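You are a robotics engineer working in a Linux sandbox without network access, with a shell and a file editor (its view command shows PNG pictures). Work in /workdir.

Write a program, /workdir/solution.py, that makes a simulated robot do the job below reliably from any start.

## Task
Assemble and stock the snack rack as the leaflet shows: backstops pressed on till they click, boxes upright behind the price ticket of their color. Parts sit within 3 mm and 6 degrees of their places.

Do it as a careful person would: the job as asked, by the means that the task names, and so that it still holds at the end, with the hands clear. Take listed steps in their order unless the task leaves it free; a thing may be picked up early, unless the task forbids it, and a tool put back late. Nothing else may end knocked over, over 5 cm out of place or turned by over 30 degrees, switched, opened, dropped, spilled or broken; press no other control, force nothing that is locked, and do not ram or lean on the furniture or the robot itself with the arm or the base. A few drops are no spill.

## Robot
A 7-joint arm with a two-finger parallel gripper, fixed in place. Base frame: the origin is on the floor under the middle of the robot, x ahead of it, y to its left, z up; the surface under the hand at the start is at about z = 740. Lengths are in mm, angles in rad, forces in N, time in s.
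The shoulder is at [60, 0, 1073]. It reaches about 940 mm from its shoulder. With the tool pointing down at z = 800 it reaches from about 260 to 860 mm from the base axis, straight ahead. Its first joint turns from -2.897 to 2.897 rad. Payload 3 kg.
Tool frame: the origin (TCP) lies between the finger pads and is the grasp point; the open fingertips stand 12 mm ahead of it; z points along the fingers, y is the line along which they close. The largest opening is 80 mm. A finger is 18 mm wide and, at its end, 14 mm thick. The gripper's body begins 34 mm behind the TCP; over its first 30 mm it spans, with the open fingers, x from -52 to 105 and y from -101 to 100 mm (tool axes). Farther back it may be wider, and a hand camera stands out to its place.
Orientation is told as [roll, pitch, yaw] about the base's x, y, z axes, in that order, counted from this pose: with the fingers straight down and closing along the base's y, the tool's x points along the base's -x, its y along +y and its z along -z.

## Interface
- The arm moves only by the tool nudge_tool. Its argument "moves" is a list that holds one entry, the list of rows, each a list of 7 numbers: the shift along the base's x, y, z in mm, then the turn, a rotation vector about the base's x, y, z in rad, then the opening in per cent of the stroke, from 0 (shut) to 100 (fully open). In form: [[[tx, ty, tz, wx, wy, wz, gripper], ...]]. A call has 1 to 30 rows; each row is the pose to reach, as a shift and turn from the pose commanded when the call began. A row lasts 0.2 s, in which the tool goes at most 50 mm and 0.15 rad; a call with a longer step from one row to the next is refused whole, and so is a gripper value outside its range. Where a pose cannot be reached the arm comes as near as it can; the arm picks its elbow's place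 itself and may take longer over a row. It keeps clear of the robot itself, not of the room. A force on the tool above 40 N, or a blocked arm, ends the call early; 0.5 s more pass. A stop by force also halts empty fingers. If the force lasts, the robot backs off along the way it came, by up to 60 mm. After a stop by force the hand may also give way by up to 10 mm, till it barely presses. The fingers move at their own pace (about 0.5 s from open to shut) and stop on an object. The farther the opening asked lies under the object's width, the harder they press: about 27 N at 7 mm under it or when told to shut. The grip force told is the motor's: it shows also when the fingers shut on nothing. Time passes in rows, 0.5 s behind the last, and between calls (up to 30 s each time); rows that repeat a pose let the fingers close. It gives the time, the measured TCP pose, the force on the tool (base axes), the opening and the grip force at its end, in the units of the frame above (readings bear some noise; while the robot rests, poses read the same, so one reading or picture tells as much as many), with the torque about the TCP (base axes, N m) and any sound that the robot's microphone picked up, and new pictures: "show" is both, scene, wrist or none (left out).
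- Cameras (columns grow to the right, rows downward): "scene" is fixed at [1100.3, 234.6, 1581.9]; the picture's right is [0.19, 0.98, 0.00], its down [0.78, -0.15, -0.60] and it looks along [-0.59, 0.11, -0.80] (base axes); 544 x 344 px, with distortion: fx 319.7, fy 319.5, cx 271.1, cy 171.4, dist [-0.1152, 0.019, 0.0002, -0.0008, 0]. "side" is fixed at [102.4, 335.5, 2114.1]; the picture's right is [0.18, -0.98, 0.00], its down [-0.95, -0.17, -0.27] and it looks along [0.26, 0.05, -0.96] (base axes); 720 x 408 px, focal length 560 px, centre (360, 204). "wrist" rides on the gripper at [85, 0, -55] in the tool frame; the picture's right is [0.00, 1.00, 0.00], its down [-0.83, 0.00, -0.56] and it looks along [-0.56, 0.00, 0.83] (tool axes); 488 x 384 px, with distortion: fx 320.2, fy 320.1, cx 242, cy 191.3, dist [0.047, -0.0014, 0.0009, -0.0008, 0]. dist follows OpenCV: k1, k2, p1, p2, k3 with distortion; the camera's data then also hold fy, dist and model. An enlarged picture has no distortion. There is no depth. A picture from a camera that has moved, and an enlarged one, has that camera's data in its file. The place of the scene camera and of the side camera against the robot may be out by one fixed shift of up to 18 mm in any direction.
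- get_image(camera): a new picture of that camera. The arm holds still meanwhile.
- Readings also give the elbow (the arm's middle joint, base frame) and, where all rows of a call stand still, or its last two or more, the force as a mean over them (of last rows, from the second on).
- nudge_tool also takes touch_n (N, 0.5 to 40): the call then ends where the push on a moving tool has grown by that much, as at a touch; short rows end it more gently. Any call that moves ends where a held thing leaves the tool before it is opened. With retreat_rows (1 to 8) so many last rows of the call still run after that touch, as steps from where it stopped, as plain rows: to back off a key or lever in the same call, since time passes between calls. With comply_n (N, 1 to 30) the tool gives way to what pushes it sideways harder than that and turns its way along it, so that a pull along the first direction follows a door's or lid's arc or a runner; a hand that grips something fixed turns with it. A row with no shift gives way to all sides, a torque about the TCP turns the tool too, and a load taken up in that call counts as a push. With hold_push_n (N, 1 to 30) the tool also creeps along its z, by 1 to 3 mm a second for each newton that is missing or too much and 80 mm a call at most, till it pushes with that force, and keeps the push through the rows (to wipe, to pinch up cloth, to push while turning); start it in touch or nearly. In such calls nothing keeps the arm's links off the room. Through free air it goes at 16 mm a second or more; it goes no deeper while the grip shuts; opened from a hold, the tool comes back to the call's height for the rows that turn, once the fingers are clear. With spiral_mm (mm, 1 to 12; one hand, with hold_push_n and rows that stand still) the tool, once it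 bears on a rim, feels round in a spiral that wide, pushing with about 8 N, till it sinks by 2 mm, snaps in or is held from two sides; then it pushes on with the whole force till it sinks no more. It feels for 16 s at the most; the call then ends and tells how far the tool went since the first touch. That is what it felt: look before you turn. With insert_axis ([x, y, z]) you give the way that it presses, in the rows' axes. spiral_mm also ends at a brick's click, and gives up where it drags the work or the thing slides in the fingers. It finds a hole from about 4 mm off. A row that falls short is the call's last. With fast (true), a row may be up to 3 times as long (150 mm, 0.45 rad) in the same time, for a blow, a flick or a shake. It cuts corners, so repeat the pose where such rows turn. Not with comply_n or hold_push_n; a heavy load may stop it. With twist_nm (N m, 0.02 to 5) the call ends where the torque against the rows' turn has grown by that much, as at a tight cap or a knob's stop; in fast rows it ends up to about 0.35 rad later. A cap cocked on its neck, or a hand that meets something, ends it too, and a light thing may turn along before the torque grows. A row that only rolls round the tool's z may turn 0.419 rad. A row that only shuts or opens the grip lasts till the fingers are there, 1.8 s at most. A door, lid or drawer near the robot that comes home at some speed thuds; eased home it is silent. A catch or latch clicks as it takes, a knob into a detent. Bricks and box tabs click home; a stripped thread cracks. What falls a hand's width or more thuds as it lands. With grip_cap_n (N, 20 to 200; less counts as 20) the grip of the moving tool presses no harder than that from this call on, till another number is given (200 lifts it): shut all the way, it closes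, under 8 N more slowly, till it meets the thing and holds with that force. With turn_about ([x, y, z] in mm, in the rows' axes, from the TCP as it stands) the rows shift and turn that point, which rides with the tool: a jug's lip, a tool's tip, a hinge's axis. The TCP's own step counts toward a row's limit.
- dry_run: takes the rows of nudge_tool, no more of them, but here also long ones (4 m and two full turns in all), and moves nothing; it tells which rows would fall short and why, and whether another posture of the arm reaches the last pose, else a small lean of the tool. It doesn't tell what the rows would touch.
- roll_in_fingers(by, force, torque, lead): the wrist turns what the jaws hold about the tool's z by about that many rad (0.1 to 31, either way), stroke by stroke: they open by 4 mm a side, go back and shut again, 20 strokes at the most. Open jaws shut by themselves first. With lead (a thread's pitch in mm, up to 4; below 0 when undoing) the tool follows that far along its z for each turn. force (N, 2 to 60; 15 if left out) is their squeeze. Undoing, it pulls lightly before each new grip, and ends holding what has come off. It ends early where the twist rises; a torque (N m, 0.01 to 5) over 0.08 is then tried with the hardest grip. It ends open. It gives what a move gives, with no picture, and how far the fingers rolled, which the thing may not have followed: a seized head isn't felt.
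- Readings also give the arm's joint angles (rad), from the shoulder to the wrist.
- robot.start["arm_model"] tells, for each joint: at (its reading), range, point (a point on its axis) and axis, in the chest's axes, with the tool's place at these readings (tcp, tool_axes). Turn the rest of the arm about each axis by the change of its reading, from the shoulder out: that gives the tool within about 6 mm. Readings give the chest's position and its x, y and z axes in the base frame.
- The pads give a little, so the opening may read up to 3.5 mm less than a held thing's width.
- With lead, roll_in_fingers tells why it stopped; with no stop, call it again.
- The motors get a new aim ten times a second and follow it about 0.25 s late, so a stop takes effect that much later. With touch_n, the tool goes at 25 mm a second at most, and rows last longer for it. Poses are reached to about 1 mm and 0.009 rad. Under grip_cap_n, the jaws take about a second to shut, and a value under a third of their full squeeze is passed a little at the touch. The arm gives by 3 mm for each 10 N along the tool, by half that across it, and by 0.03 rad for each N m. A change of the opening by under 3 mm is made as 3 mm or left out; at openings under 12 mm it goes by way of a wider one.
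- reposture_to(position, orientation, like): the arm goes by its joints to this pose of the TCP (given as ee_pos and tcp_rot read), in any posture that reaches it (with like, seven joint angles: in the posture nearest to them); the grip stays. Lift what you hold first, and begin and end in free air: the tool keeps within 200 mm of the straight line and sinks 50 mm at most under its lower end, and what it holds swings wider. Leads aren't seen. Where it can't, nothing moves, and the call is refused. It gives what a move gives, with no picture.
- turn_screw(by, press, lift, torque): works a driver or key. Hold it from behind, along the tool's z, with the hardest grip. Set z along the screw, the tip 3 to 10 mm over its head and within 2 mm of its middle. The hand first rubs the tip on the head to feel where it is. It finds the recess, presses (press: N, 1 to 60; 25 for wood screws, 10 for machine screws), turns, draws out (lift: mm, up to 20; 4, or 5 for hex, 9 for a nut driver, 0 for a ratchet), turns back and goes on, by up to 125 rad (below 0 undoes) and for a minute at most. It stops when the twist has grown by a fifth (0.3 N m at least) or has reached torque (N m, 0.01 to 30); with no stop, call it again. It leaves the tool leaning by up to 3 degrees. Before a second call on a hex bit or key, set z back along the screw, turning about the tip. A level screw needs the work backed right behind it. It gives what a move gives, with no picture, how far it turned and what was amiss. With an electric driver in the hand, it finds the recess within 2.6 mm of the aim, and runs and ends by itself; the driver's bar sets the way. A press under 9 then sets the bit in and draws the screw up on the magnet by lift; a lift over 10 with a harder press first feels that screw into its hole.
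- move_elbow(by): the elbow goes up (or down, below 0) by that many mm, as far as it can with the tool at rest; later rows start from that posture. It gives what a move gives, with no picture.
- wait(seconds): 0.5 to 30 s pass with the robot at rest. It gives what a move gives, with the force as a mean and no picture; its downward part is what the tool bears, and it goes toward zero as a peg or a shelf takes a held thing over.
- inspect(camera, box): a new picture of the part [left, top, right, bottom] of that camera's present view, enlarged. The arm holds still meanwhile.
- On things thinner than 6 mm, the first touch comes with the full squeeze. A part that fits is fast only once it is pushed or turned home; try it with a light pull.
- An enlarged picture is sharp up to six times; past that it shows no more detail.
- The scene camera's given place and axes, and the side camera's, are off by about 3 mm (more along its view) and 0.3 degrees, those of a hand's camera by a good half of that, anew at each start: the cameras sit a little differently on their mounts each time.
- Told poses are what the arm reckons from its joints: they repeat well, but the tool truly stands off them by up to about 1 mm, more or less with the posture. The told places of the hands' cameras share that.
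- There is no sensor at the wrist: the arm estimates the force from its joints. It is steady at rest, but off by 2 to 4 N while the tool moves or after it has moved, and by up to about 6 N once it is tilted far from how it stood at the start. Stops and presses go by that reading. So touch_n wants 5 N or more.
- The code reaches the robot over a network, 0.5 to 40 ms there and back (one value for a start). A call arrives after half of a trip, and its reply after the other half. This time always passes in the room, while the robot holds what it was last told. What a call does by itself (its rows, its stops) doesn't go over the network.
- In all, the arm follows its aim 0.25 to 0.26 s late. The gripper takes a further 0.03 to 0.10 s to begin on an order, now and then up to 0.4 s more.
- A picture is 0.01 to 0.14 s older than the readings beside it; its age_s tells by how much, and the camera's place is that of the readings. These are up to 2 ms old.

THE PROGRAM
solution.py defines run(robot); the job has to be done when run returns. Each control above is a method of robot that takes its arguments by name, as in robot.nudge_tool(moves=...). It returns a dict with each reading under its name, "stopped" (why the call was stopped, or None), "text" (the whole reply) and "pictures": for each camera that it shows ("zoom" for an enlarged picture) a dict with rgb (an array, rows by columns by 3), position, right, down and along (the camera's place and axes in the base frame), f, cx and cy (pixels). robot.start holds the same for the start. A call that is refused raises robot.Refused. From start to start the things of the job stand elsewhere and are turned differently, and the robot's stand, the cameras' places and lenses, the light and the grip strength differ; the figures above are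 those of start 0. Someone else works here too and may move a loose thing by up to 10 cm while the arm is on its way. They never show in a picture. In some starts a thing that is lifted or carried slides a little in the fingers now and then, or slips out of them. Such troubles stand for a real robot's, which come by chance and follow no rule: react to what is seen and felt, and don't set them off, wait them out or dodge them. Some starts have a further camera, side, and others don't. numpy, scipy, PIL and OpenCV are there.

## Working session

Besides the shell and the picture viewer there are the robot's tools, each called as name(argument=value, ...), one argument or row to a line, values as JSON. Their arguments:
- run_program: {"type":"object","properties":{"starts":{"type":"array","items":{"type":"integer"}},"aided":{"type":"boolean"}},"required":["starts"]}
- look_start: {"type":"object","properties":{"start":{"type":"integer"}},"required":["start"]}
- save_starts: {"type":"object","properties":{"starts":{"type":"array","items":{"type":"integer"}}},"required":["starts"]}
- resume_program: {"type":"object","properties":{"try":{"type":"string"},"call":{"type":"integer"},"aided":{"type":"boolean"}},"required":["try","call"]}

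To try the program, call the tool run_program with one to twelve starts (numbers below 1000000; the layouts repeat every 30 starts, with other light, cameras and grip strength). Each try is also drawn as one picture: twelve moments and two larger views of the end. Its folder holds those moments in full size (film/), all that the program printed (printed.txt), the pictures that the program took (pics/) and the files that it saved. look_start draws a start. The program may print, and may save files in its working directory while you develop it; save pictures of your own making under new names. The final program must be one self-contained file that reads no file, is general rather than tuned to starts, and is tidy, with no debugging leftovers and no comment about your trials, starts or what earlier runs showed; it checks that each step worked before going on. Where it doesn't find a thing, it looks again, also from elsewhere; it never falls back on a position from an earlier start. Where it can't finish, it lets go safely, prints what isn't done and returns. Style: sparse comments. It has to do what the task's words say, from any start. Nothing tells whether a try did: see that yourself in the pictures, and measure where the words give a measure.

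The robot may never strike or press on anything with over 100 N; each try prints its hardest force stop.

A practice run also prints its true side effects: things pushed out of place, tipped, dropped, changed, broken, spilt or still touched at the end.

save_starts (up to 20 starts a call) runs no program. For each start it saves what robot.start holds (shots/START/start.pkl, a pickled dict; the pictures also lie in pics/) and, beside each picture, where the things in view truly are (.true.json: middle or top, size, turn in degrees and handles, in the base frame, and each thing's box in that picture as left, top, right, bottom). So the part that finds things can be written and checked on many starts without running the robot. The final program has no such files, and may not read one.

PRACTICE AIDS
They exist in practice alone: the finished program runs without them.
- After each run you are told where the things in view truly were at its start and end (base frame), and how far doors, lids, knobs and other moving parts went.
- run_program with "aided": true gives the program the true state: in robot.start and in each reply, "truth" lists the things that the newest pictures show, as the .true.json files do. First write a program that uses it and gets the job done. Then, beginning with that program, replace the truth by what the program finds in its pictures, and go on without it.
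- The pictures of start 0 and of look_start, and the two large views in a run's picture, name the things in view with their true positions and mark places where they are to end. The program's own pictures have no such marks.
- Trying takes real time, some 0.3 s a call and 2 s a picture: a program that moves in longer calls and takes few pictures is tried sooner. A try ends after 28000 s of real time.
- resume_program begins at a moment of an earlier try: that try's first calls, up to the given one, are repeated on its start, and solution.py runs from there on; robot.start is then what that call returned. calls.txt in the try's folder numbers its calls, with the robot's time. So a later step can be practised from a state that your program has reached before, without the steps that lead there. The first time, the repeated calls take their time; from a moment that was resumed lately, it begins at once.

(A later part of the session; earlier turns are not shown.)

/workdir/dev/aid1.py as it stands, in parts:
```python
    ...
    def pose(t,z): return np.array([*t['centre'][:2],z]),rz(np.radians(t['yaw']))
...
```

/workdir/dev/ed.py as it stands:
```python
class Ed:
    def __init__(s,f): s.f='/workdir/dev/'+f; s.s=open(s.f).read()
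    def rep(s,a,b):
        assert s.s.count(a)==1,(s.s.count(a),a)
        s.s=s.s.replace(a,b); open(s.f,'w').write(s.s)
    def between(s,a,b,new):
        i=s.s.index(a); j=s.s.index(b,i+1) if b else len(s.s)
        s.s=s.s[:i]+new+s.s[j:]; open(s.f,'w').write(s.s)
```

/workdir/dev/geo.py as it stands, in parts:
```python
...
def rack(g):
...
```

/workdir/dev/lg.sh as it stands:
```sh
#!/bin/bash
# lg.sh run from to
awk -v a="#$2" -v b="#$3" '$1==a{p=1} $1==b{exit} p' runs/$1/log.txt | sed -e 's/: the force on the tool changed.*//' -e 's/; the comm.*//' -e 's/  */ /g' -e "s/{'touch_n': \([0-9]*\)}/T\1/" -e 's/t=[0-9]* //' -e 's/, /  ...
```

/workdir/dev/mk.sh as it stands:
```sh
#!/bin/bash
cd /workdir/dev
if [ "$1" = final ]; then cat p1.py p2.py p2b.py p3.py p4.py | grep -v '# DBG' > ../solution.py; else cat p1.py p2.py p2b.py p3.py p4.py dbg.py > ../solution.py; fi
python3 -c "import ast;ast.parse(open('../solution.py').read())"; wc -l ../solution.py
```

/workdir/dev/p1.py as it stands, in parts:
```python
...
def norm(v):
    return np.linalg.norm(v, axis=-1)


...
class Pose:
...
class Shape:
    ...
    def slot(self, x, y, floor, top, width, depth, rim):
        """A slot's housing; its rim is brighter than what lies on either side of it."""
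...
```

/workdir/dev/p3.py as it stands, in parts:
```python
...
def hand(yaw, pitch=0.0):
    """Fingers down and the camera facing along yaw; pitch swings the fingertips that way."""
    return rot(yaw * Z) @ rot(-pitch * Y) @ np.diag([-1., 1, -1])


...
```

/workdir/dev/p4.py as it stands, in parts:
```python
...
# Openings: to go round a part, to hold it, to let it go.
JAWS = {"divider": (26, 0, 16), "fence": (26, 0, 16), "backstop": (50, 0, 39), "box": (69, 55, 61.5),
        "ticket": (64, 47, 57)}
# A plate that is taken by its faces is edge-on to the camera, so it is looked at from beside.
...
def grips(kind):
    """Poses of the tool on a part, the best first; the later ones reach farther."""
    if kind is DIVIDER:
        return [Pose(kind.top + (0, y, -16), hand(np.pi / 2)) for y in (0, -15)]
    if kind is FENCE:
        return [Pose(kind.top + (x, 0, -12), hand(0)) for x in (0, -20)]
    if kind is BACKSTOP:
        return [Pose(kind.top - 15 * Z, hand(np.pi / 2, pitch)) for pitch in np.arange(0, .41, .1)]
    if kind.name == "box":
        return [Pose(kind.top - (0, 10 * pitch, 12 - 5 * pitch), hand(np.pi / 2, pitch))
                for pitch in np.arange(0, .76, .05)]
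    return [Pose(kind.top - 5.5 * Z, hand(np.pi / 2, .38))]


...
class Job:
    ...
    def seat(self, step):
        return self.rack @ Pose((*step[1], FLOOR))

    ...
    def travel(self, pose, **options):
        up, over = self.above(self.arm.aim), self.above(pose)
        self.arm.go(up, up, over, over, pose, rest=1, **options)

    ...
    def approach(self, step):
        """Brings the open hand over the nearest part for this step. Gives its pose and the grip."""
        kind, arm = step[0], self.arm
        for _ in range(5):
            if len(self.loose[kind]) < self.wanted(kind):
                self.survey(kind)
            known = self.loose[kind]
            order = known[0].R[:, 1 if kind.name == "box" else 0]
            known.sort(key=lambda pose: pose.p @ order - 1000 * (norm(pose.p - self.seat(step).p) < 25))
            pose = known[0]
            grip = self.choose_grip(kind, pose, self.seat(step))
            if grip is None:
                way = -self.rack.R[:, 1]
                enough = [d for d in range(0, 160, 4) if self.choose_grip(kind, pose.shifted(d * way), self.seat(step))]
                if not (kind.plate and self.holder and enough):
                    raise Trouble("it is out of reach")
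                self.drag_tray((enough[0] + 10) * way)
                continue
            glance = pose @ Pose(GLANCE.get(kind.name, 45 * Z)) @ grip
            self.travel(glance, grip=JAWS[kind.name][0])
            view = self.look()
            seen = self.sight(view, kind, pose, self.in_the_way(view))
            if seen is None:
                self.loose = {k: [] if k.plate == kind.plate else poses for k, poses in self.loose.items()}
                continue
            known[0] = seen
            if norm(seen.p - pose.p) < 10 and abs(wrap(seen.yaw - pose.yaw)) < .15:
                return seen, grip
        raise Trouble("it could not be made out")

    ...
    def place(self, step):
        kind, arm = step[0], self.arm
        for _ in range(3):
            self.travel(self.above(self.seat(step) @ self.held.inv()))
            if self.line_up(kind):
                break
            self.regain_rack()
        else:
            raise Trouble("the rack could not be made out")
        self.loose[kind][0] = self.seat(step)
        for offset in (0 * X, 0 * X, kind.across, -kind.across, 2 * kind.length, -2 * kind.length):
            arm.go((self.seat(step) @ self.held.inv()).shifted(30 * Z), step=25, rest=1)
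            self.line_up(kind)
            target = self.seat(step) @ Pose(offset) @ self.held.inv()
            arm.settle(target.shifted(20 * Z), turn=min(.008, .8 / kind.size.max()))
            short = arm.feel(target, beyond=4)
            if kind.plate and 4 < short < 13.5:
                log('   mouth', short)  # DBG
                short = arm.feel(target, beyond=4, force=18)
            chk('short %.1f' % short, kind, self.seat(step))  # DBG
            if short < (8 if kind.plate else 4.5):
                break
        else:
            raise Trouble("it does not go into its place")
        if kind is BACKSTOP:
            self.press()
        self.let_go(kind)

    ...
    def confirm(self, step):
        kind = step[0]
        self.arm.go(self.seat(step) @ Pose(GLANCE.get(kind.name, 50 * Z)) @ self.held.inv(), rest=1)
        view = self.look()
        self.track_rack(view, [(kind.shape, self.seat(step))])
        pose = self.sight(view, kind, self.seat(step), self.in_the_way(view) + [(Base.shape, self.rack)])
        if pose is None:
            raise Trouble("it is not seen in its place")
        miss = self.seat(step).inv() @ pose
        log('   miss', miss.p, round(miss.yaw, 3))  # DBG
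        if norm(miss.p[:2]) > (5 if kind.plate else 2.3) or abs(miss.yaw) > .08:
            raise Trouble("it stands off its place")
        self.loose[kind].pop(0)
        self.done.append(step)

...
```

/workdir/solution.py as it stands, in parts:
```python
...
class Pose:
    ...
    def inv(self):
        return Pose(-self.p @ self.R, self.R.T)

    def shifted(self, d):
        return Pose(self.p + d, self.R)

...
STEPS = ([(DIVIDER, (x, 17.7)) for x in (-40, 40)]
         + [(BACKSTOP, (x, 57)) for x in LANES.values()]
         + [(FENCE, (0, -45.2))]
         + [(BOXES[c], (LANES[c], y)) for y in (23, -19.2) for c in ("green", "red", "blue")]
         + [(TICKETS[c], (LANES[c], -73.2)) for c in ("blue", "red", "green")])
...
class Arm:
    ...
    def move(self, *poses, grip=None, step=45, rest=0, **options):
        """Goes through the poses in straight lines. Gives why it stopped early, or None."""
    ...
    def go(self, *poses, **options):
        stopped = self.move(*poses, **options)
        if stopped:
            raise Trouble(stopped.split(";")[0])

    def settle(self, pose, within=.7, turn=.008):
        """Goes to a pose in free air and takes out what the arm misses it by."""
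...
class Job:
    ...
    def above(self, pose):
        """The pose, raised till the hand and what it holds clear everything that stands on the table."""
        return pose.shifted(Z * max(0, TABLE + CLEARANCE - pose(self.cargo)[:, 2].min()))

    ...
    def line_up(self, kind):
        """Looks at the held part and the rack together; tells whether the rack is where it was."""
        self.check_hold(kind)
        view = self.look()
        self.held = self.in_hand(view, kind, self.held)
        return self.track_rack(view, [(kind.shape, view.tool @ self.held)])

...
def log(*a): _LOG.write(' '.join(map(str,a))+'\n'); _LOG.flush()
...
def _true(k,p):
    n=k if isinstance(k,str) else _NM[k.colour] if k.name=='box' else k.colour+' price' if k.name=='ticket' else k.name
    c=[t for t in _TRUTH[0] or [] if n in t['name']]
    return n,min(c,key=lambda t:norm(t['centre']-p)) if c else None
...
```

```bash
cd /workdir; cat dev/ev.py; python3 dev/ev.py runs/006_* 2>&1 | cut -c1-170 | head -70; grep -h "slid" runs/00[89]*/log.txt runs/010*/log.txt | awk '{if ($4>2.5) print}' | head -20
```

```text
import sys,pickle,numpy as np
for d in sys.argv[1:]:
    tr=pickle.load(open(d+'/tr.pkl','rb')); print('==',d,len(tr))
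    prev=None;rel0=None
    for i,e in enumerate(tr):
        ph,nm=e['tag'].split(' ',1)
        T=e['truth']
        held=None
        if ph in('grip','lift','carry','put','free'):
            c=[t for t in T if t['name']==nm]
            if c:
                held=min(c,key=lambda t:np.linalg.norm(t['centre']-e['p']));rel=e['R'].T@(held['centre']-e['p'])
                if ph=='grip': rel0=rel
                elif ph in('lift','carry') and rel0 is not None and (np.linalg.norm(rel-rel0)>2.2):
                    print(' ',i,e['tag'],'slid',(rel-rel0).round(1),'tilt',held['tilt'],held['foot_top_z'],'w',e['w'],e['ff']);rel0=rel
        if prev:
            for t in T:
                if t is held: continue
                c=[u for u in prev if u['name']==t['name']]
                if c and len(c)>=len([u for u in T if u['name']==t['name']]):
                    u=min(c,key=lambda u:np.linalg.norm(np.subtract(u['centre'],t['centre'])));dd=np.subtract(t['centre'],u['centre'])
                    if np.linalg.norm(dd)>3: print(' ',i,e['tag'],'moved',t['name'],dd,t['yaw']-u['yaw'],t['tilt'],'dist',round(np.linalg.norm(u['centre']-e['p'])))
        for x in e['ex']:
            if 'as was asked' not in x and 'stops so far' not in x and x!='heard: snap': print(' ',i,e['tag'],x[:150])
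        prev=T
    print('  snaps',sum('heard: snap' in e['ex'] for e in tr))
== runs/006_start0 196
  38 put backstop heard: pop
  73 put backstop heard: pop
  snaps 5
== runs/006_start1 198
  77 free backstop moved lane divider [ 3. -2.  0.] 0.0 3 dist 129
  snaps 2
== runs/006_start12 197
  81 lift front fence slid [-2.2 -0.3  3.6] tilt 7 [764.0, 827.0] w 3.8 27.7
  81 lift front fence moved red price ticket [1. 3. 9.] 0.0 5 dist 206
  81 lift front fence moved green price ticket [ 0.  3. 14.] 0.0 5 dist 180
  81 lift front fence moved blue price ticket [1. 2. 3.] 1.0 6 dist 245
  82 lift front fence slid [-1.6 -1.1  2.7] tilt 9 [852.0, 919.0] w 3.8 27.8
  82 lift front fence moved red price ticket [ 2.  4. -9.] 0.0 0 dist 241
  82 lift front fence moved green price ticket [  2.   5. -14.] 0.0 0 dist 215
  82 lift front fence moved blue price ticket [ 3.  4. -3.] 0.0 0 dist 278
  85 carry front fence slid [ 2.1  0.3 -4. ] tilt 7 [766.0, 823.0] w 3.8 27.7
  105 lift box of mints slid [-1.3 -0.3 30.1] tilt 0 [744.0, 844.0] w 54.9 0.1
  105 lift box of mints stopped in row 3: the held thing left the tool; the commanded pose is now the measured one
  106 lift box of mints slid [ 0.4  1.5 91.2] tilt 0 [744.0, 844.0] w 54.9 0.0
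  107 carry box of mints slid [-12.5 217.    0.3] tilt 0 [744.0, 844.0] w 54.9 0.1
  109 carry box of mints slid [ -0.2   0.4 -95.7] tilt 0 [744.0, 844.0] w 54.9 0.0
  111 free box of mints moved box of raisins [-3.  4.  0.] 1.0 0 dist 87
  187 to green price ticket out of reach, approached as far as the arm can: row 2 (row 2: the arm is stretched; short by 9.0 mm and 0.0 rad)
  snaps 2
== runs/006_start18 198
  81 grip front fence moved blue price ticket [0. 4. 0.] -1.0 0 dist 242
  82 lift front fence slid [ 0.2 -2.2 -0.3] tilt 14 [775.0, 827.0] w 3.7 31.8
  82 lift front fence moved red price ticket [ 2.  3. 14.] 0.0 8 dist 205
  82 lift front fence moved green price ticket [ 1.  2. 22.] 0.0 8 dist 179
  82 lift front fence moved blue price ticket [2. 3. 5.] 0.0 9 dist 244
  83 lift front fence moved red price ticket [ 12.  10. -14.] 1.0 0 dist 236
  83 lift front fence moved green price ticket [ 13.  12. -22.] 1.0 0 dist 210
  83 lift front fence moved blue price ticket [12. 10. -5.] 1.0 0 dist 274
  86 carry front fence slid [ 11.   -1.1 -40.6] tilt 29 [768.0, 907.0] w 4.1 32.0
  154 lift box of almonds slid [ 8.3 -0.7 29.1] tilt 0 [744.0, 844.0] w 54.7 0.0
  154 lift box of almonds stopped in row 3: the held thing left the tool; the commanded pose is now the measured one
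  155 lift box of almonds slid [27.  -0.4 86.8] tilt 0 [744.0, 844.0] w 54.7 0.0
  156 carry box of almonds slid [-41.5  -0.2   4.6] tilt 0 [752.0, 852.0] w 54.7 0.0
  158 carry box of almonds slid [-27.8   1.3 -90.1] tilt 0 [752.0, 852.0] w 54.7 0.0
  160 free box of almonds moved box of mints [-3.  6.  0.] -1.0 0 dist 88
  187 to green price ticket out of reach, approached as far as the arm can: row 1 (row 1: the arm is stretched; short by 10.0 mm and 0.0 rad)
  188 to green price ticket out of reach, approached as far as the arm can: row 1 (row 1: the arm is stretched; short by 11.0 mm and 0.0 rad)
  190 lift green price ticket slid [15.4  0.4 25.2] tilt 0 [744.0, 780.0] w 46.6 0.0
  191 lift green price ticket slid [49.8 -0.  75.1] tilt 0 [744.0, 780.0] w 46.6 0.1
  192 carry green price ticket slid [-133.3 -384.8   90.6] tilt 0 [744.0, 780.0] w 46.6 0.0
  194 carry green price ticket slid [-50.6  -0.5 -78.5] tilt 0 [744.0, 780.0] w 46.6 0.0
  snaps 2
== runs/006_start19 197
  74 put backstop heard: pop
  81 lift front fence slid [-0.1 -2.4  0.4] tilt 9 [773.0, 825.0] w 4.0 38.2
  81 lift front fence moved red price ticket [ 4.  3. 13.] 0.0 8 dist 208
  81 lift front fence moved green price ticket [ 3.  2. 21.] 0.0 8 dist 181
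  81 lift front fence moved blue price ticket [4. 3. 5.] 0.0 9 dist 247
  82 lift front fence slid [-1.7 -2.   2.9] tilt 13 [858.0, 916.0] w 4.0 38.3
  82 lift front fence moved red price ticket [  8.  11. -13.] 0.0 0 dist 240
  82 lift front fence moved green price ticket [  8.  12. -21.] 0.0 0 dist 213
  82 lift front fence moved blue price ticket [ 8. 11. -5.] 0.0 0 dist 277
  85 carry front fence slid [ 14.    0.4 -37.9] tilt 24 [768.0, 896.0] w 4.0 38.2
  snaps 3
== runs/006_start2 196
  74 free backstop moved lane divider [ 3. -2.  0.] -1.0 2 dist 125
  152 lift box of almonds slid [ 1.4 -0.2 16.7] tilt 0 [756.0, 857.0] w 57.0 10.2
  154 carry box of almonds slid [  -8.9 -123.4   95.7] tilt 0 [752.0, 852.0] w 53.7 0.1
  154 carry box of almonds moved box of raisins [-1. -3.  0.] -1.0 0 dist 160
  154 carry box of almonds moved box of mints [ 2. -3.  0.] 1.0 0 dist 162
  154 carry box of almonds moved box of almonds [  60. -172.  -99.] 47.0 57 dist 377
  154 carry box of almonds stopped in row 10: the held thing left the tool; the commanded pose is now the measured one
  155 carry box of almonds slid [-32.2 123.9   0.4] tilt 0 [752.0, 852.0] w 53.7 0.0
  155 carry box of almonds moved box of almonds [-30.   9. -25.] -49.0 90 dist 362
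   held 0.85 slid 2.6 fence err [ 1.  -0.8 -3. ] yaw -0.3 tilt 0.6/0
   held 0.73 slid 2.9 fence err [-0.5  0.7 -3.8] yaw 0.0 tilt 0.6/2
```

```bash
cd /workdir; python3 - <<'E'
import sys; sys.path.insert(0,'dev')
from ed import Ed
e=Ed('p4.py')
e.rep('''JAWS = {"divider": (26, 0, 16), "fence": (26, 0, 16), "backstop": (50, 0, 39), "box": (69, 55, 61.5),
        "ticket": (64, 47, 57)}''','''JAWS = {"divider": (26, 0, 16), "fence": (26, 0, 16), "backstop": (50, 0, 38), "box": (69, 55, 61),
        "ticket": (64, 47, 57)}''')
e.rep("kind.top - 15 * Z, hand","kind.top - 7 * Z, hand")
e.rep('''        return [Pose(kind.top - (0, 10 * pitch, 12 - 5 * pitch), hand(np.pi / 2, pitch))
''','''        return [Pose(kind.top - (0, 13 * pitch, 5 - 7 * pitch), hand(np.pi / 2, pitch))
''')
e.rep('''            self.travel(glance, grip=JAWS[kind.name][0])
''','''            in_rack = norm(pose.p - self.seat(step).p) < 25
            self.travel(glance, grip=JAWS[kind.name][2] + 2 if in_rack else JAWS[kind.name][0])
''')
e.rep("if short < (8 if kind.plate else 4.5):","if short < 4.5:")
e.rep('''        if norm(miss.p[:2]) > (5 if kind.plate else 2.3) or abs(miss.yaw) > .08:
''','''        # A plate leans in its slot, so its top tells nothing about its place across the slot.
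        off = abs(miss.p @ kind.length) if kind.plate else norm(miss.p[:2])
        if off > 2.8 or norm(miss.p[:2]) > 6 or abs(miss.yaw) > min(.09, 6 / kind.size[:2].max()):
''')
E
bash dev/mk.sh
```

```text
975 ../solution.py
```

run_program(
  starts=[2,4,8,9],
  aided=true,
)

```text
start 2: the program ran to its end; ended at 16 s after 11 calls; force stops 0; side effects: none; picture: runs/011_start2/film.png
truly, at the start (base frame, mm): snack rack base middle [545.0, 272.0, 780.0], turned -43.0 degrees; front fence middle [852.0, 127.0, 770.0], turned -52.0 degrees; lane divider middle [688.0, 127.0, 773.0], turned -52.0 degrees; lane divider middle [721.0, 83.0, 773.0], turned -52.0 degrees; red price ticket middle [796.0, 2.0, 762.0], turned -52.0 degrees; green price ticket middle [844.0, 39.0, 762.0], turned -52.0 degrees; blue price ticket middle [749.0, -35.0, 762.0], turned -52.0 degrees; box of raisins middle [393.0, 566.0, 794.0], turned -48.0 degrees; box of raisins middle [393.0, 446.0, 794.0], turned -48.0 degrees; box of mints middle [453.0, 499.0, 794.0], turned -48.0 degrees; box of mints middle [274.0, 580.0, 794.0], turned -48.0 degrees; box of almonds middle [333.0, 633.0, 794.0], turned -48.0 degrees; box of almonds middle [334.0, 513.0, 794.0], turned -48.0 degrees; backstop middle [212.0, 522.0, 776.0], turned -48.0 degrees; backstop middle [270.0, 456.0, 776.0], turned -48.0 degrees; backstop middle [329.0, 391.0, 776.0], turned -48.0 degrees
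truly, at the end (base frame, mm): snack rack base middle [596.0, 325.0, 780.0], turned -57.0 degrees; front fence middle [852.0, 127.0, 770.0], turned -52.0 degrees; lane divider middle [688.0, 127.0, 773.0], turned -52.0 degrees; lane divider middle [721.0, 83.0, 773.0], turned -52.0 degrees; red price ticket middle [796.0, 2.0, 762.0], turned -52.0 degrees; green price ticket middle [844.0, 39.0, 762.0], turned -52.0 degrees; blue price ticket middle [749.0, -35.0, 762.0], turned -52.0 degrees; box of raisins middle [393.0, 566.0, 794.0], turned -48.0 degrees; box of raisins middle [393.0, 446.0, 794.0], turned -48.0 degrees; box of mints middle [453.0, 499.0, 794.0], turned -48.0 degrees; box of mints middle [274.0, 580.0, 794.0], turned -48.0 degrees; box of almonds middle [333.0, 633.0, 794.0], turned -48.0 degrees; box of almonds middle [334.0, 513.0, 794.0], turned -48.0 degrees; backstop middle [212.0, 522.0, 776.0], turned -48.0 degrees; backstop middle [270.0, 456.0, 776.0], turned -48.0 degrees; backstop middle [329.0, 391.0, 776.0], turned -48.0 degrees
stopped: the views of the rack disagree 0

start 4: the program ran to its end; ended at 170 s after 156 calls; force stops 0; side effects: none; picture: runs/011_start4/film.png
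truly, at the start (base frame, mm): snack rack base middle [525.0, 402.0, 780.0], turned -37.0 degrees; front fence middle [813.0, 229.0, 770.0], turned -49.0 degrees; lane divider middle [649.0, 218.0, 773.0], turned -49.0 degrees; lane divider middle [685.0, 177.0, 773.0], turned -49.0 degrees; red price ticket middle [765.0, 101.0, 762.0], turned -49.0 degrees; green price ticket middle [810.0, 140.0, 762.0], turned -49.0 degrees; blue price ticket middle [720.0, 61.0, 762.0], turned -49.0 degrees; box of raisins middle [337.0, 664.0, 794.0], turned -45.0 degrees; box of raisins middle [344.0, 544.0, 794.0], turned -45.0 degrees; box of mints middle [400.0, 600.0, 794.0], turned -45.0 degrees; box of mints middle [217.0, 672.0, 794.0], turned -45.0 degrees; box of almonds middle [273.0, 728.0, 794.0], turned -45.0 degrees; box of almonds middle [280.0, 608.0, 794.0], turned -45.0 degrees; backstop middle [158.0, 610.0, 776.0], turned -45.0 degrees; backstop middle [220.0, 548.0, 776.0], turned -45.0 degrees; backstop middle [282.0, 485.0, 776.0], turned -45.0 degrees
truly, at the end (base frame, mm): snack rack base middle [522.0, 403.0, 780.0], turned -37.0 degrees; front fence middle [808.0, 244.0, 770.0], turned -45.0 degrees; lane divider middle [512.0, 457.0, 789.0], turned -37.0 degrees; lane divider middle [685.0, 184.0, 773.0], turned -45.0 degrees; red price ticket middle [770.0, 113.0, 762.0], turned -45.0 degrees; green price ticket middle [813.0, 156.0, 762.0], turned -45.0 degrees; blue price ticket middle [728.0, 71.0, 762.0], turned -45.0 degrees; box of raisins middle [337.0, 664.0, 794.0], turned -45.0 degrees; box of raisins middle [344.0, 544.0, 794.0], turned -45.0 degrees; box of mints middle [400.0, 600.0, 794.0], turned -45.0 degrees; box of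 mints middle [217.0, 672.0, 794.0], turned -45.0 degrees; box of almonds middle [273.0, 728.0, 794.0], turned -45.0 degrees; box of almonds middle [280.0, 608.0, 794.0], turned -45.0 degrees; backstop middle [158.0, 610.0, 776.0], turned -45.0 degrees; backstop middle [220.0, 548.0, 776.0], turned -45.0 degrees; backstop middle [282.0, 485.0, 776.0], turned -45.0 degrees
stopped: it stands off its place 0

start 8: the program ran to its end; ended at 392 s after 330 calls; force stops 0; side effects: none; picture: runs/011_start8/film.png
truly, at the start (base frame, mm): snack rack base middle [572.0, 453.0, 780.0], turned -50.0 degrees; front fence middle [849.0, 309.0, 770.0], turned -34.0 degrees; lane divider middle [693.0, 257.0, 773.0], turned -34.0 degrees; lane divider middle [739.0, 226.0, 773.0], turned -34.0 degrees; red price ticket middle [835.0, 173.0, 762.0], turned -34.0 degrees; green price ticket middle [869.0, 223.0, 762.0], turned -34.0 degrees; blue price ticket middle [802.0, 123.0, 762.0], turned -34.0 degrees; box of raisins middle [430.0, 742.0, 794.0], turned -49.0 degrees; box of raisins middle [429.0, 622.0, 794.0], turned -49.0 degrees; box of mints middle [489.0, 674.0, 794.0], turned -49.0 degrees; box of mints middle [310.0, 757.0, 794.0], turned -49.0 degrees; box of almonds middle [370.0, 810.0, 794.0], turned -49.0 degrees; box of almonds middle [370.0, 689.0, 794.0], turned -49.0 degrees; backstop middle [248.0, 700.0, 776.0], turned -49.0 degrees; backstop middle [306.0, 633.0, 776.0], turned -49.0 degrees; backstop middle [364.0, 567.0, 776.0], turned -49.0 degrees
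truly, at the end (base frame, mm): snack rack base middle [572.0, 453.0, 780.0], turned -50.0 degrees; front fence middle [538.0, 424.0, 778.0], turned -50.0 degrees; lane divider middle [560.0, 495.0, 781.0], turned -50.0 degrees; lane divider middle [611.0, 434.0, 781.0], turned -50.0 degrees; red price ticket middle [464.0, 467.0, 770.0], turned -50.0 degrees; green price ticket middle [516.0, 406.0, 770.0], turned -50.0 degrees; blue price ticket middle [567.0, 345.0, 770.0], turned -50.0 degrees; box of raisins middle [506.0, 502.0, 802.0], turned -50.0 degrees; box of raisins middle [538.0, 529.0, 802.0], turned -51.0 degrees; box of mints middle [557.0, 442.0, 802.0], turned -50.0 degrees; box of mints middle [590.0, 469.0, 802.0], turned -49.0 degrees; box of almonds middle [608.0, 380.0, 802.0], turned -50.0 degrees; box of almonds middle [641.0, 408.0, 802.0], turned -49.0 degrees; backstop middle [564.0, 551.0, 784.0], turned -50.0 degrees; backstop middle [615.0, 490.0, 784.0], turned -50.0 degrees; backstop middle [667.0, 429.0, 784.0], turned -50.0 degrees

start 9: the program ran to its end; ended at 391 s after 324 calls; force stops 1, the hardest at 40 N; side effects: rack parts tray is still touched; picture: runs/011_start9/film.png
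truly, at the start (base frame, mm): snack rack base middle [773.0, -63.0, 780.0], turned -91.0 degrees; front fence middle [818.0, -404.0, 770.0], turned -93.0 degrees; lane divider middle [694.0, -297.0, 773.0], turned -93.0 degrees; lane divider middle [691.0, -352.0, 773.0], turned -93.0 degrees; red price ticket middle [695.0, -462.0, 762.0], turned -93.0 degrees; green price ticket middle [755.0, -465.0, 762.0], turned -93.0 degrees; blue price ticket middle [635.0, -459.0, 762.0], turned -93.0 degrees; box of raisins middle [851.0, 234.0, 794.0], turned -88.0 degrees; box of raisins middle [774.0, 141.0, 794.0], turned -88.0 degrees; box of mints middle [854.0, 144.0, 794.0], turned -88.0 degrees; box of mints middle [767.0, 320.0, 794.0], turned -88.0 degrees; box of almonds middle [847.0, 324.0, 794.0], turned -88.0 degrees; box of almonds middle [771.0, 230.0, 794.0], turned -88.0 degrees; backstop middle [682.0, 315.0, 776.0], turned -88.0 degrees; backstop middle [686.0, 227.0, 776.0], turned -88.0 degrees; backstop middle [689.0, 139.0, 776.0], turned -88.0 degrees
truly, at the end (base frame, mm): snack rack base middle [773.0, -63.0, 780.0], turned -91.0 degrees; front fence middle [728.0, -62.0, 778.0], turned -91.0 degrees; lane divider middle [792.0, -23.0, 781.0], turned -91.0 degrees; lane divider middle [790.0, -103.0, 781.0], turned -91.0 degrees; red price ticket middle [702.0, 19.0, 770.0], turned -91.0 degrees; green price ticket middle [700.0, -61.0, 770.0], turned -91.0 degrees; blue price ticket middle [699.0, -141.0, 770.0], turned -91.0 degrees; box of raisins middle [755.0, 18.0, 802.0], turned -91.0 degrees; box of raisins middle [799.0, 17.0, 802.0], turned -91.0 degrees; box of mints middle [754.0, -63.0, 802.0], turned -91.0 degrees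; box of mints middle [797.0, -63.0, 802.0], turned -91.0 degrees; box of almonds middle [751.0, -143.0, 802.0], turned -91.0 degrees; box of almonds middle [795.0, -142.0, 802.0], turned -91.0 degrees; backstop middle [832.0, 16.0, 784.0], turned -91.0 degrees; backstop middle [830.0, -64.0, 784.0], turned -91.0 degrees; backstop middle [829.0, -144.0, 784.0], turned -91.0 degrees
stopped: stopped in row 6: the force on the tool passed its limit at 40 N (the readings are from after the stop) 15
```

```bash
cd /workdir; bash dev/lg.sh 011_start4 11 62; echo ......; tail -14 runs/011_start9/log.txt | cut -c1-170; grep -n holder runs/011_start9/log.txt; echo .....; cat runs/011_start2/log.txt | cut -c1-150
```

```text
 #11 pic 6 wrist
calib [-0.24 -0.87 1.81] [-0.57 1.02 -0.36] [-0.47 -0.07 -0.52] [0.83 0.69 0.68 0.75 0.69]
 rack base err [-0.1 -0.2 -0.6] yaw -0.5 tilt 0.0/0
STEP divider white (-40 17.7)
 #12 14 [ 241.6 -234.2 182.4] g80.0 [706.7 179.1 1092.3] F [1.0 -0.9 -0.3] w 80.0 0.1 
 #13 pic 7 wrist
 seen 0.54 divider err [ 0.2 -0.5 -0.5] yaw 0.1 tilt 0.0/0
 seen 0.54 divider err [-0. 0.9 -0.5] yaw 0.1 tilt 0.1/0
 seen 0.62 fence err [ 1.1 -1.4 -1.2] yaw 0.9 tilt 0.4/0
 seen 0.58 blue price err [-0. -0.1 -0.7] yaw -0.0 tilt 0.0/0
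 seen 0.39 red price err [-5.1 -0.4 -0.7] yaw 0.1 tilt 0.1/0
 seen 0.56 green price err [-0.6 0.1 -0.7] yaw -0.7 tilt 0.1/0
 #14 10 [ -6.2 4.4 -227. ] g26.0 [700.0 183.0 865.1] F [0.0 0.1 -0.3] w 25.8 0.1 
 #15 pic 8 wrist
 sight 0.71 divider err [ 0.3 0.2 -0.4] yaw 0.3 tilt 0.4/0
 #16 3 [-51.1 34.9 -41.8] g26.0 [649.3 217.1 824.0] F [1.2 -0.9 -1.6] w 25.8 0.0 
 #17 8 [ 0. 0. -38.] g26.0 T7 [649.2 217.7 785.5] F [0.9 1.0 -0.3] w 25.8 0.0 
 #18 2 [0. 0. 0.] g0.0 [649.2 217.6 785.5] F [0.8 1.1 -0.3] w 2.9 28.9 
 #19 4 [ 0. 0. 45.] g0.0 [648.6 217.8 830.1] F [-0.3 0.3 -0.4] w 2.9 28.8 
 #20 pic 9 wrist
 held 0.74 slid -0.4 divider err [ 0.3 -0.2 -0.4] yaw -0.4 tilt 0.8/0
 #21 12 [-146.1 222.2 85. ] g0.0 [502.6 440.2 916.1] F [1.5 0.3 0.0] w 2.9 29.3 
 #22 pic 10 wrist
 held 0.82 slid -0.2 divider err [ 0.6 -0.5 -0.2] yaw -0.6 tilt 0.2/1
 track 0.84 base err [-0.1 -0.4 -0.6] yaw -0.5 tilt 0.0/0
 #23 5 [ -0.1 -0.1 -92.9] g0.0 [502.9 439.9 822.6] F [0.9 0.4 -0.7] w 2.9 29.2 
 #24 pic 11 wrist
 held 0.78 slid -0.1 divider err [0.5 0.1 0.4] yaw -0.8 tilt 0.0/1
 track 0.86 base err [-0.1 -0. -0.5] yaw -0.5 tilt 0.0/0
 #25 1 [ 0.2 0.5 -10. ] g0.0 [502.6 440.2 813.1] F [-0.2 1.0 -0.1] w 2.9 28.4 
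 #26 1 [ 0.5 0.3 -0.3] g0.0 [503.8 441.0 812.2] F [-0.2 0.5 -1.0] w 2.9 28.9 
 #27 5 [ 0. 0. -24.] g0.0 T7 [503.9 441.0 804.4] F [-0.2 0.5 0.4] w 2.9 28.8 ['stopped in row 4
 #28 4 [ 0. 0. -15.7] g0.0 T9 [503.9 440.4 803.6] F [-0.4 0.7 -0.5] w 2.9 28.9 ['stopped in row 3
 mouth 10.903061378846473
 #29 3 [ 0. 0. -14.9] g0.0 T16 [503.8 440.4 803.4] F [-0.4 -2.8 1.8] w 2.9 29.0 ['stopped in row 3
 #30 3 [ 0. 0. -14.7] g0.0 T18 [504.5 440.9 801.7] F [1.8 0.2 0.0] w 2.9 29.0 ['stopped in row 3
 #31 3 [ 0. 0. -13.] g0.0 T18 [504.8 441.3 799.9] F [1.3 0.0 2.0] w 2.9 29.4 ['stopped in row 3
 #32 3 [ 0. 0. -11.2] g0.0 T18 [504.8 441.2 799.7] F [1.3 -1.2 1.6] w 2.9 29.3 ['stopped in row 3
 short 7.0 divider err [ 0.1 -1.9 -7.5] yaw -0.5 tilt 0.0/8
 #33 2 [ 0. 0. 23.] g0.0 [503.6 440.6 821.7] F [-0.3 1.7 -0.8] w 2.9 29.1 
 #34 pic 12 wrist
 held 0.76 slid 0.1 divider err [ 1. -1.1 -0.6] yaw -0.6 tilt 0.3/7
 track 0.86 base err [-0.1 -0.1 -0.8] yaw -0.5 tilt 0.0/0
 #35 1 [ 0.1 -0.1 -10.2] g0.0 [503.6 441.1 812.4] F [-0.3 0.7 1.7] w 2.9 29.3 
 #36 5 [ 0. 0. -24.] g0.0 T7 [504.4 440.5 799.5] F [0.7 -0.7 -0.1] w 2.9 28.9 ['stopped in row 5
 #37 3 [ 0. 0. -11.] g0.0 T9 [504.4 440.6 799.4] F [1.6 -0.2 0.5] w 2.9 28.9 ['stopped in row 3
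 mouth 6.935298144366357
 #38 3 [ 0. 0. -10.9] g0.0 T16 [504.4 440.6 799.4] F [1.0 -0.5 -0.9] w 2.9 29.3 ['stopped in row 3
 #39 3 [ 0. 0. -10.9] g0.0 T18 [504.5 440.7 799.3] F [-1.3 1.0 0.8] w 2.9 29.0 ['stopped in row 3
 short 6.8 divider err [ 0.2 -2. -7.8] yaw -0.5 tilt 0.0/8
 #40 2 [ 0. 0. 23.2] g0.0 [504.1 441.3 822.0] F [0.3 0.5 -1.1] w 2.9 29.1 
 #41 pic 13 wrist
 held 0.77 slid 0.1 divider err [ 0.1 -1. -0.4] yaw -0.4 tilt 0.3/7
 track 0.86 base err [-0.2 0.2 -0.6] yaw -0.5 tilt 0.0/0
 #42 1 [ 0.9 -0.3 -9.7] g0.0 [504.4 440.5 812.6] F [-0.3 0.9 -0.4] w 2.9 29.0 
 #43 5 [ 0. 0. -24.] g0.0 T7 [504.6 440.6 799.5] F [-1.2 0.0 1.7] w 2.9 29.1 ['stopped in row 5
 #44 3 [ 0. 0. -10.7] g0.0 T9 [504.7 440.9 799.5] F [0.2 1.0 1.6] w 2.9 28.8 ['stopped in row 3
 mouth 6.732595279563384
 #45 3 [ 0. 0. -10.7] g0.0 T16 [504.9 441.1 799.4] F [0.3 0.2 1.8] w 2.9 28.7 ['stopped in row 3
 #46 3 [ 0. 0. -10.6] g0.0 T18 [504.9 441.1 799.3] F [0.9 0.1 0.8] w 2.9 29.1 ['stopped in row 3
 short 6.5 divider err [ 0. -1.7 -7.6] yaw -0.5 tilt 0.0/8
 #47 2 [-0.8 0.6 23.5] g0.0 [504.1 441.0 822.6] F [0.2 0.3 0.3] w 2.9 29.0 
 #48 pic 14 wrist
 held 0.74 slid 0.1 divider err [ 0.3 -1.2 -0.8] yaw -0.4 tilt 0.3/8
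 track 0.87 base err [-0. 0.1 -0.7] yaw -0.5 tilt 0.0/0
 #49 1 [ -0.7 0.4 -10.1] g0.0 [503.0 441.3 812.6] F [0.8 1.7 -0.3] w 2.9 28.7 
 #50 5 [ 0. 0. -24.] g0.0 T7 [503.9 441.0 799.3] F [1.2 -0.8 2.0] w 2.9 29.1 ['stopped in row 5
 #51 3 [ 0. 0. -10.6] g0.0 T9 [503.9 441.1 799.3] F [-0.2 -0.9 1.5] w 2.9 29.2 ['stopped in row 3
 mouth 6.620912173294755
 #52 3 [ 0. 0. -10.6] g0.0 T16 [504.1 441.1 799.2] F [-0.4 -0.3 0.6] w 2.9 28.9 ['stopped in row 3
 #53 3 [ 0. 0. -10.5] g0.0 T18 [504.3 441.2 799.1] F [1.1 0.7 1.6] w 2.9 29.3 ['stopped in row 3
 short 6.4 divider err [ 0.2 -1.8 -7.7] yaw -0.5 tilt 0.0/8
 #54 2 [ 0.8 -0.6 23.6] g0.0 [503.6 441.0 822.6] F [1.5 0.6 -0.5] w 2.9 29.5 
 #55 pic 15 wrist
 held 0.75 slid -0.0 divider err [ 0.7 -0.9 -0.8] yaw -0.6 tilt 0.5/8
 track 0.87 base err [-0.1 -0.2 -0.6] yaw -0.6 tilt 0.0/0
 #56 1 [ 1.2 1.5 -9.9] g0.0 [505.6 441.9 812.6] F [-0.6 1.7 0.6] w 2.9 29.2 
 #57 1 [-0.5 0.2 0.1] g0.0 [504.6 442.8 812.7] F [0.5 -0.1 0.9] w 2.9 28.8 
 #58 5 [ 0. 0. -24.] g0.0 T7 [505.3 442.3 799.3] F [-0.1 -0.8 1.7] w 2.9 28.6 ['stopped in row 5
 #59 3 [ 0. 0. -10.6] g0.0 T9 [505.2 442.1 799.2] F [0.5 0.2 0.1] w 2.9 29.0 ['stopped in row 3
 mouth 6.457289995086057
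 #60 3 [ 0. 0. -10.5] g0.0 T16 [505.3 442.2 799.2] F [-0.2 -0.2 1.9] w 2.9 28.8 ['stopped in row 3
 #61 3 [ 0. 0. -10.5] g0.0 T18 [505.4 442.3 799.1] F [-0.1 -1.1 1.4] w 2.9 29.2 ['stopped in row 3
 short 6.4 divider err [ 0. -3.4 -7.6] yaw -0.6 tilt 0.0/8
......
      #316 t=380 3 [ 0.  0. 32.] g57.0  [699.9, -61.0, 813.6] F [0.7, -1.4, -1.4] w 57.0 0.0 
      #317 t=382 2 [ 0.   0.  18.2] g57.0  [700.3, -61.1, 832.1] F [0.3, -0.5, 0.1] w 57.0 0.0 
      #318 pic 88 wrist
   track 0.54 base err [-0.4  0.6 -0.4] yaw -0.2 tilt 0.0/0
   sight 0.96 green price err [-0.1 -0.7  0.4] yaw -0.2 tilt 0.4/0
   miss [-0.22 -1.27  0.85] -0.0
      #319 t=385 14 [-106.5 -287.2   -2.8] g34.0  [593.8, -348.4, 828.9] F [0.8, -1.1, 0.0] w 33.8 0.0 
      #320 pic 89 wrist
holder 0.8915460573245308 [ 593.31 -347.66  743.14] [97.98 -2.11 -0.  ]
      #321 t=386 2 [ -0.5   0.8 -50.2] g34.0  [593.7, -347.7, 779.1] F [0.3, 1.1, -0.9] w 33.8 0.1 
      #322 t=388 5 [  0.   0. -20.] g34.0 {'touch_n': 7} [593.4, -347.7, 759.3] F [0.8, 0.4, -0.6] w 33.8 0.0 
      #323 t=389 2 [0. 0. 0.] g6.0  [593.5, -347.7, 759.4] F [1.3, 0.5, -0.3] w 9.1 17.1 
      #324 t=391 10 [98.  -2.1  0. ] g6.0  [635.2, -348.8, 759.6] F [0.7, -0.3, -0.5] w 9.1 16.6 ['stopped in row 6: the force on the tool passed its limit at 40 N (the '
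real 627 cpu 11
218:holder 0.903997622712239 [ 691.83 -350.61  743.31] [-97.98   2.11  -0.  ]
512:holder 0.8915460573245308 [ 593.31 -347.66  743.14] [97.98 -2.11 -0.  ]
.....
      #1 pic 1 scene
      #2 t=3 12 [ 165.1 -127.2  161. ] g79.9  [394.3, 254.8, 1192.4] F [-0.6, 0.7, -0.9] w 79.9 0.0 
      #3 pic 2 wrist
rack? 0.43536266564361215 [546.15 275.4  739.7 ]
      #4 t=7 12 [ 153.8   21.8 -252.5] g79.9  [547.7, 276.8, 939.9] F [-1.2, -0.2, 0.7] w 79.9 0.2 
      #5 pic 3 wrist
      #6 t=10 14 [ 19.9 -58.8 -30.8] g79.9  [568.2, 218.1, 910.2] F [0.1, 0.1, -1.3] w 79.9 0.0 
      #7 pic 4 wrist
      #8 t=13 13 [-53.2  22.6 -20.7] g79.9  [514.9, 241.2, 888.8] F [-0.7, -1.1, -0.9] w 79.9 0.0 
      #9 pic 5 wrist
      #10 t=16 13 [-27.   51.2  20.7] g79.9  [488.1, 292.3, 909.9] F [-0.4, -0.4, -0.3] w 79.9 0.0 
      #11 pic 6 wrist
calib [ 1.91 -0.2   0.07] [ 0.98  2.71 -1.7 ] [-1.68 -2.69 -0.4 ] [0.83 0.65 0.64 0.09 0.08]
real 20 cpu 1
```

```bash
cd /workdir; cat > dev/x1.py <<'E'

_place=Job.place
def place(self,step):
    kind,arm=step[0],self.arm
    self.travel(self.above(self.seat(step) @ self.held.inv())); self.line_up(kind)
    arm.go((self.seat(step) @ self.held.inv()).shifted(30 * Z), step=25, rest=1); self.line_up(kind)
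    for nm,way in (('across',kind.across),('length',kind.length)):
      for o in (0,.7,-.7,1.4,-1.4,2.1,-2.1,2.8,-2.8):
        t=self.seat(step)@Pose(o*way)@self.held.inv()
        arm.settle(t.shifted(17*Z),within=.3,turn=.003)
        pre=self.seat(step).inv()@arm.tool@self.held
        s=arm.move(t.shifted(4*Z),step=.6,touch_n=5)
        post=self.seat(step).inv()@arm.tool@self.held
        log('PROBE',kind.name,nm,o,'pre',pre.p.round(1),'post',post.p.round(1),bool(s),(arm.force@self.rack.R).round(1),_true(kind,self.seat(step).p)[1]['tilt'])
        arm.go(t.shifted(18*Z))
    _place(self,step)
Job.place=place
STEPS[:]=[STEPS[0],STEPS[5],STEPS[12]]
E
bash dev/mk.sh; cat dev/x1.py >> solution.py
```

```text
975 ../solution.py
```

run_program(
  starts=[3,4],
  aided=true,
)

```text
start 3: the program ran to its end; ended at 602 s after 471 calls; force stops 0; side effects: none; picture: runs/012_start3/film.png
truly, at the start (base frame, mm): snack rack base middle [431.0, 380.0, 780.0], turned -51.0 degrees; front fence middle [728.0, 242.0, 770.0], turned -45.0 degrees; lane divider middle [566.0, 220.0, 773.0], turned -45.0 degrees; lane divider middle [605.0, 182.0, 773.0], turned -45.0 degrees; red price ticket middle [690.0, 111.0, 762.0], turned -45.0 degrees; green price ticket middle [732.0, 154.0, 762.0], turned -45.0 degrees; blue price ticket middle [648.0, 69.0, 762.0], turned -45.0 degrees; box of raisins middle [281.0, 680.0, 794.0], turned -42.0 degrees; box of raisins middle [295.0, 560.0, 794.0], turned -42.0 degrees; box of mints middle [348.0, 620.0, 794.0], turned -42.0 degrees; box of mints middle [161.0, 680.0, 794.0], turned -42.0 degrees; box of almonds middle [214.0, 740.0, 794.0], turned -42.0 degrees; box of almonds middle [228.0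, 620.0, 794.0], turned -42.0 degrees; backstop middle [106.0, 616.0, 776.0], turned -42.0 degrees; backstop middle [171.0, 557.0, 776.0], turned -42.0 degrees; backstop middle [237.0, 498.0, 776.0], turned -42.0 degrees
truly, at the end (base frame, mm): snack rack base middle [431.0, 380.0, 780.0], turned -51.0 degrees; front fence middle [396.0, 350.0, 778.0], turned -51.0 degrees; lane divider middle [566.0, 221.0, 773.0], turned -45.0 degrees; lane divider middle [420.0, 422.0, 781.0], turned -51.0 degrees; red price ticket middle [689.0, 111.0, 762.0], turned -45.0 degrees; green price ticket middle [732.0, 154.0, 762.0], turned -45.0 degrees; blue price ticket middle [425.0, 271.0, 770.0], turned -51.0 degrees; box of raisins middle [281.0, 680.0, 794.0], turned -42.0 degrees; box of raisins middle [295.0, 560.0, 794.0], turned -42.0 degrees; box of mints middle [348.0, 620.0, 794.0], turned -42.0 degrees; box of mints middle [161.0, 680.0, 794.0], turned -42.0 degrees; box of almonds middle [214.0, 740.0, 794.0], turned -42.0 degrees; box of almonds middle [228.0, 620.0, 794.0], turned -42.0 degrees; backstop middle [106.0, 616.0, 776.0], turned -42.0 degrees; backstop middle [171.0, 557.0, 776.0], turned -42.0 degrees; backstop middle [237.0, 498.0, 776.0], turned -42.0 degrees

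start 4: the program ran to its end; ended at 438 s after 346 calls; force stops 0; side effects: none; picture: runs/012_start4/film.png
truly, at the start (base frame, mm): snack rack base middle [525.0, 402.0, 780.0], turned -37.0 degrees; front fence middle [813.0, 229.0, 770.0], turned -49.0 degrees; lane divider middle [649.0, 218.0, 773.0], turned -49.0 degrees; lane divider middle [685.0, 177.0, 773.0], turned -49.0 degrees; red price ticket middle [765.0, 101.0, 762.0], turned -49.0 degrees; green price ticket middle [810.0, 140.0, 762.0], turned -49.0 degrees; blue price ticket middle [720.0, 61.0, 762.0], turned -49.0 degrees; box of raisins middle [337.0, 664.0, 794.0], turned -45.0 degrees; box of raisins middle [344.0, 544.0, 794.0], turned -45.0 degrees; box of mints middle [400.0, 600.0, 794.0], turned -45.0 degrees; box of mints middle [217.0, 672.0, 794.0], turned -45.0 degrees; box of almonds middle [273.0, 728.0, 794.0], turned -45.0 degrees; box of almonds middle [280.0, 608.0, 794.0], turned -45.0 degrees; backstop middle [158.0, 610.0, 776.0], turned -45.0 degrees; backstop middle [220.0, 548.0, 776.0], turned -45.0 degrees; backstop middle [282.0, 485.0, 776.0], turned -45.0 degrees
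truly, at the end (base frame, mm): snack rack base middle [524.0, 402.0, 780.0], turned -37.0 degrees; front fence middle [497.0, 366.0, 778.0], turned -37.0 degrees; lane divider middle [504.0, 441.0, 781.0], turned -37.0 degrees; lane divider middle [685.0, 176.0, 773.0], turned -49.0 degrees; red price ticket middle [765.0, 100.0, 762.0], turned -49.0 degrees; green price ticket middle [810.0, 140.0, 762.0], turned -49.0 degrees; blue price ticket middle [544.0, 295.0, 770.0], turned -37.0 degrees; box of raisins middle [337.0, 664.0, 794.0], turned -45.0 degrees; box of raisins middle [344.0, 544.0, 794.0], turned -45.0 degrees; box of mints middle [400.0, 600.0, 794.0], turned -45.0 degrees; box of mints middle [217.0, 672.0, 794.0], turned -45.0 degrees; box of almonds middle [273.0, 728.0, 794.0], turned -45.0 degrees; box of almonds middle [280.0, 608.0, 794.0], turned -45.0 degrees; backstop middle [158.0, 610.0, 776.0], turned -45.0 degrees; backstop middle [220.0, 548.0, 776.0], turned -45.0 degrees; backstop middle [282.0, 485.0, 776.0], turned -45.0 degrees
```

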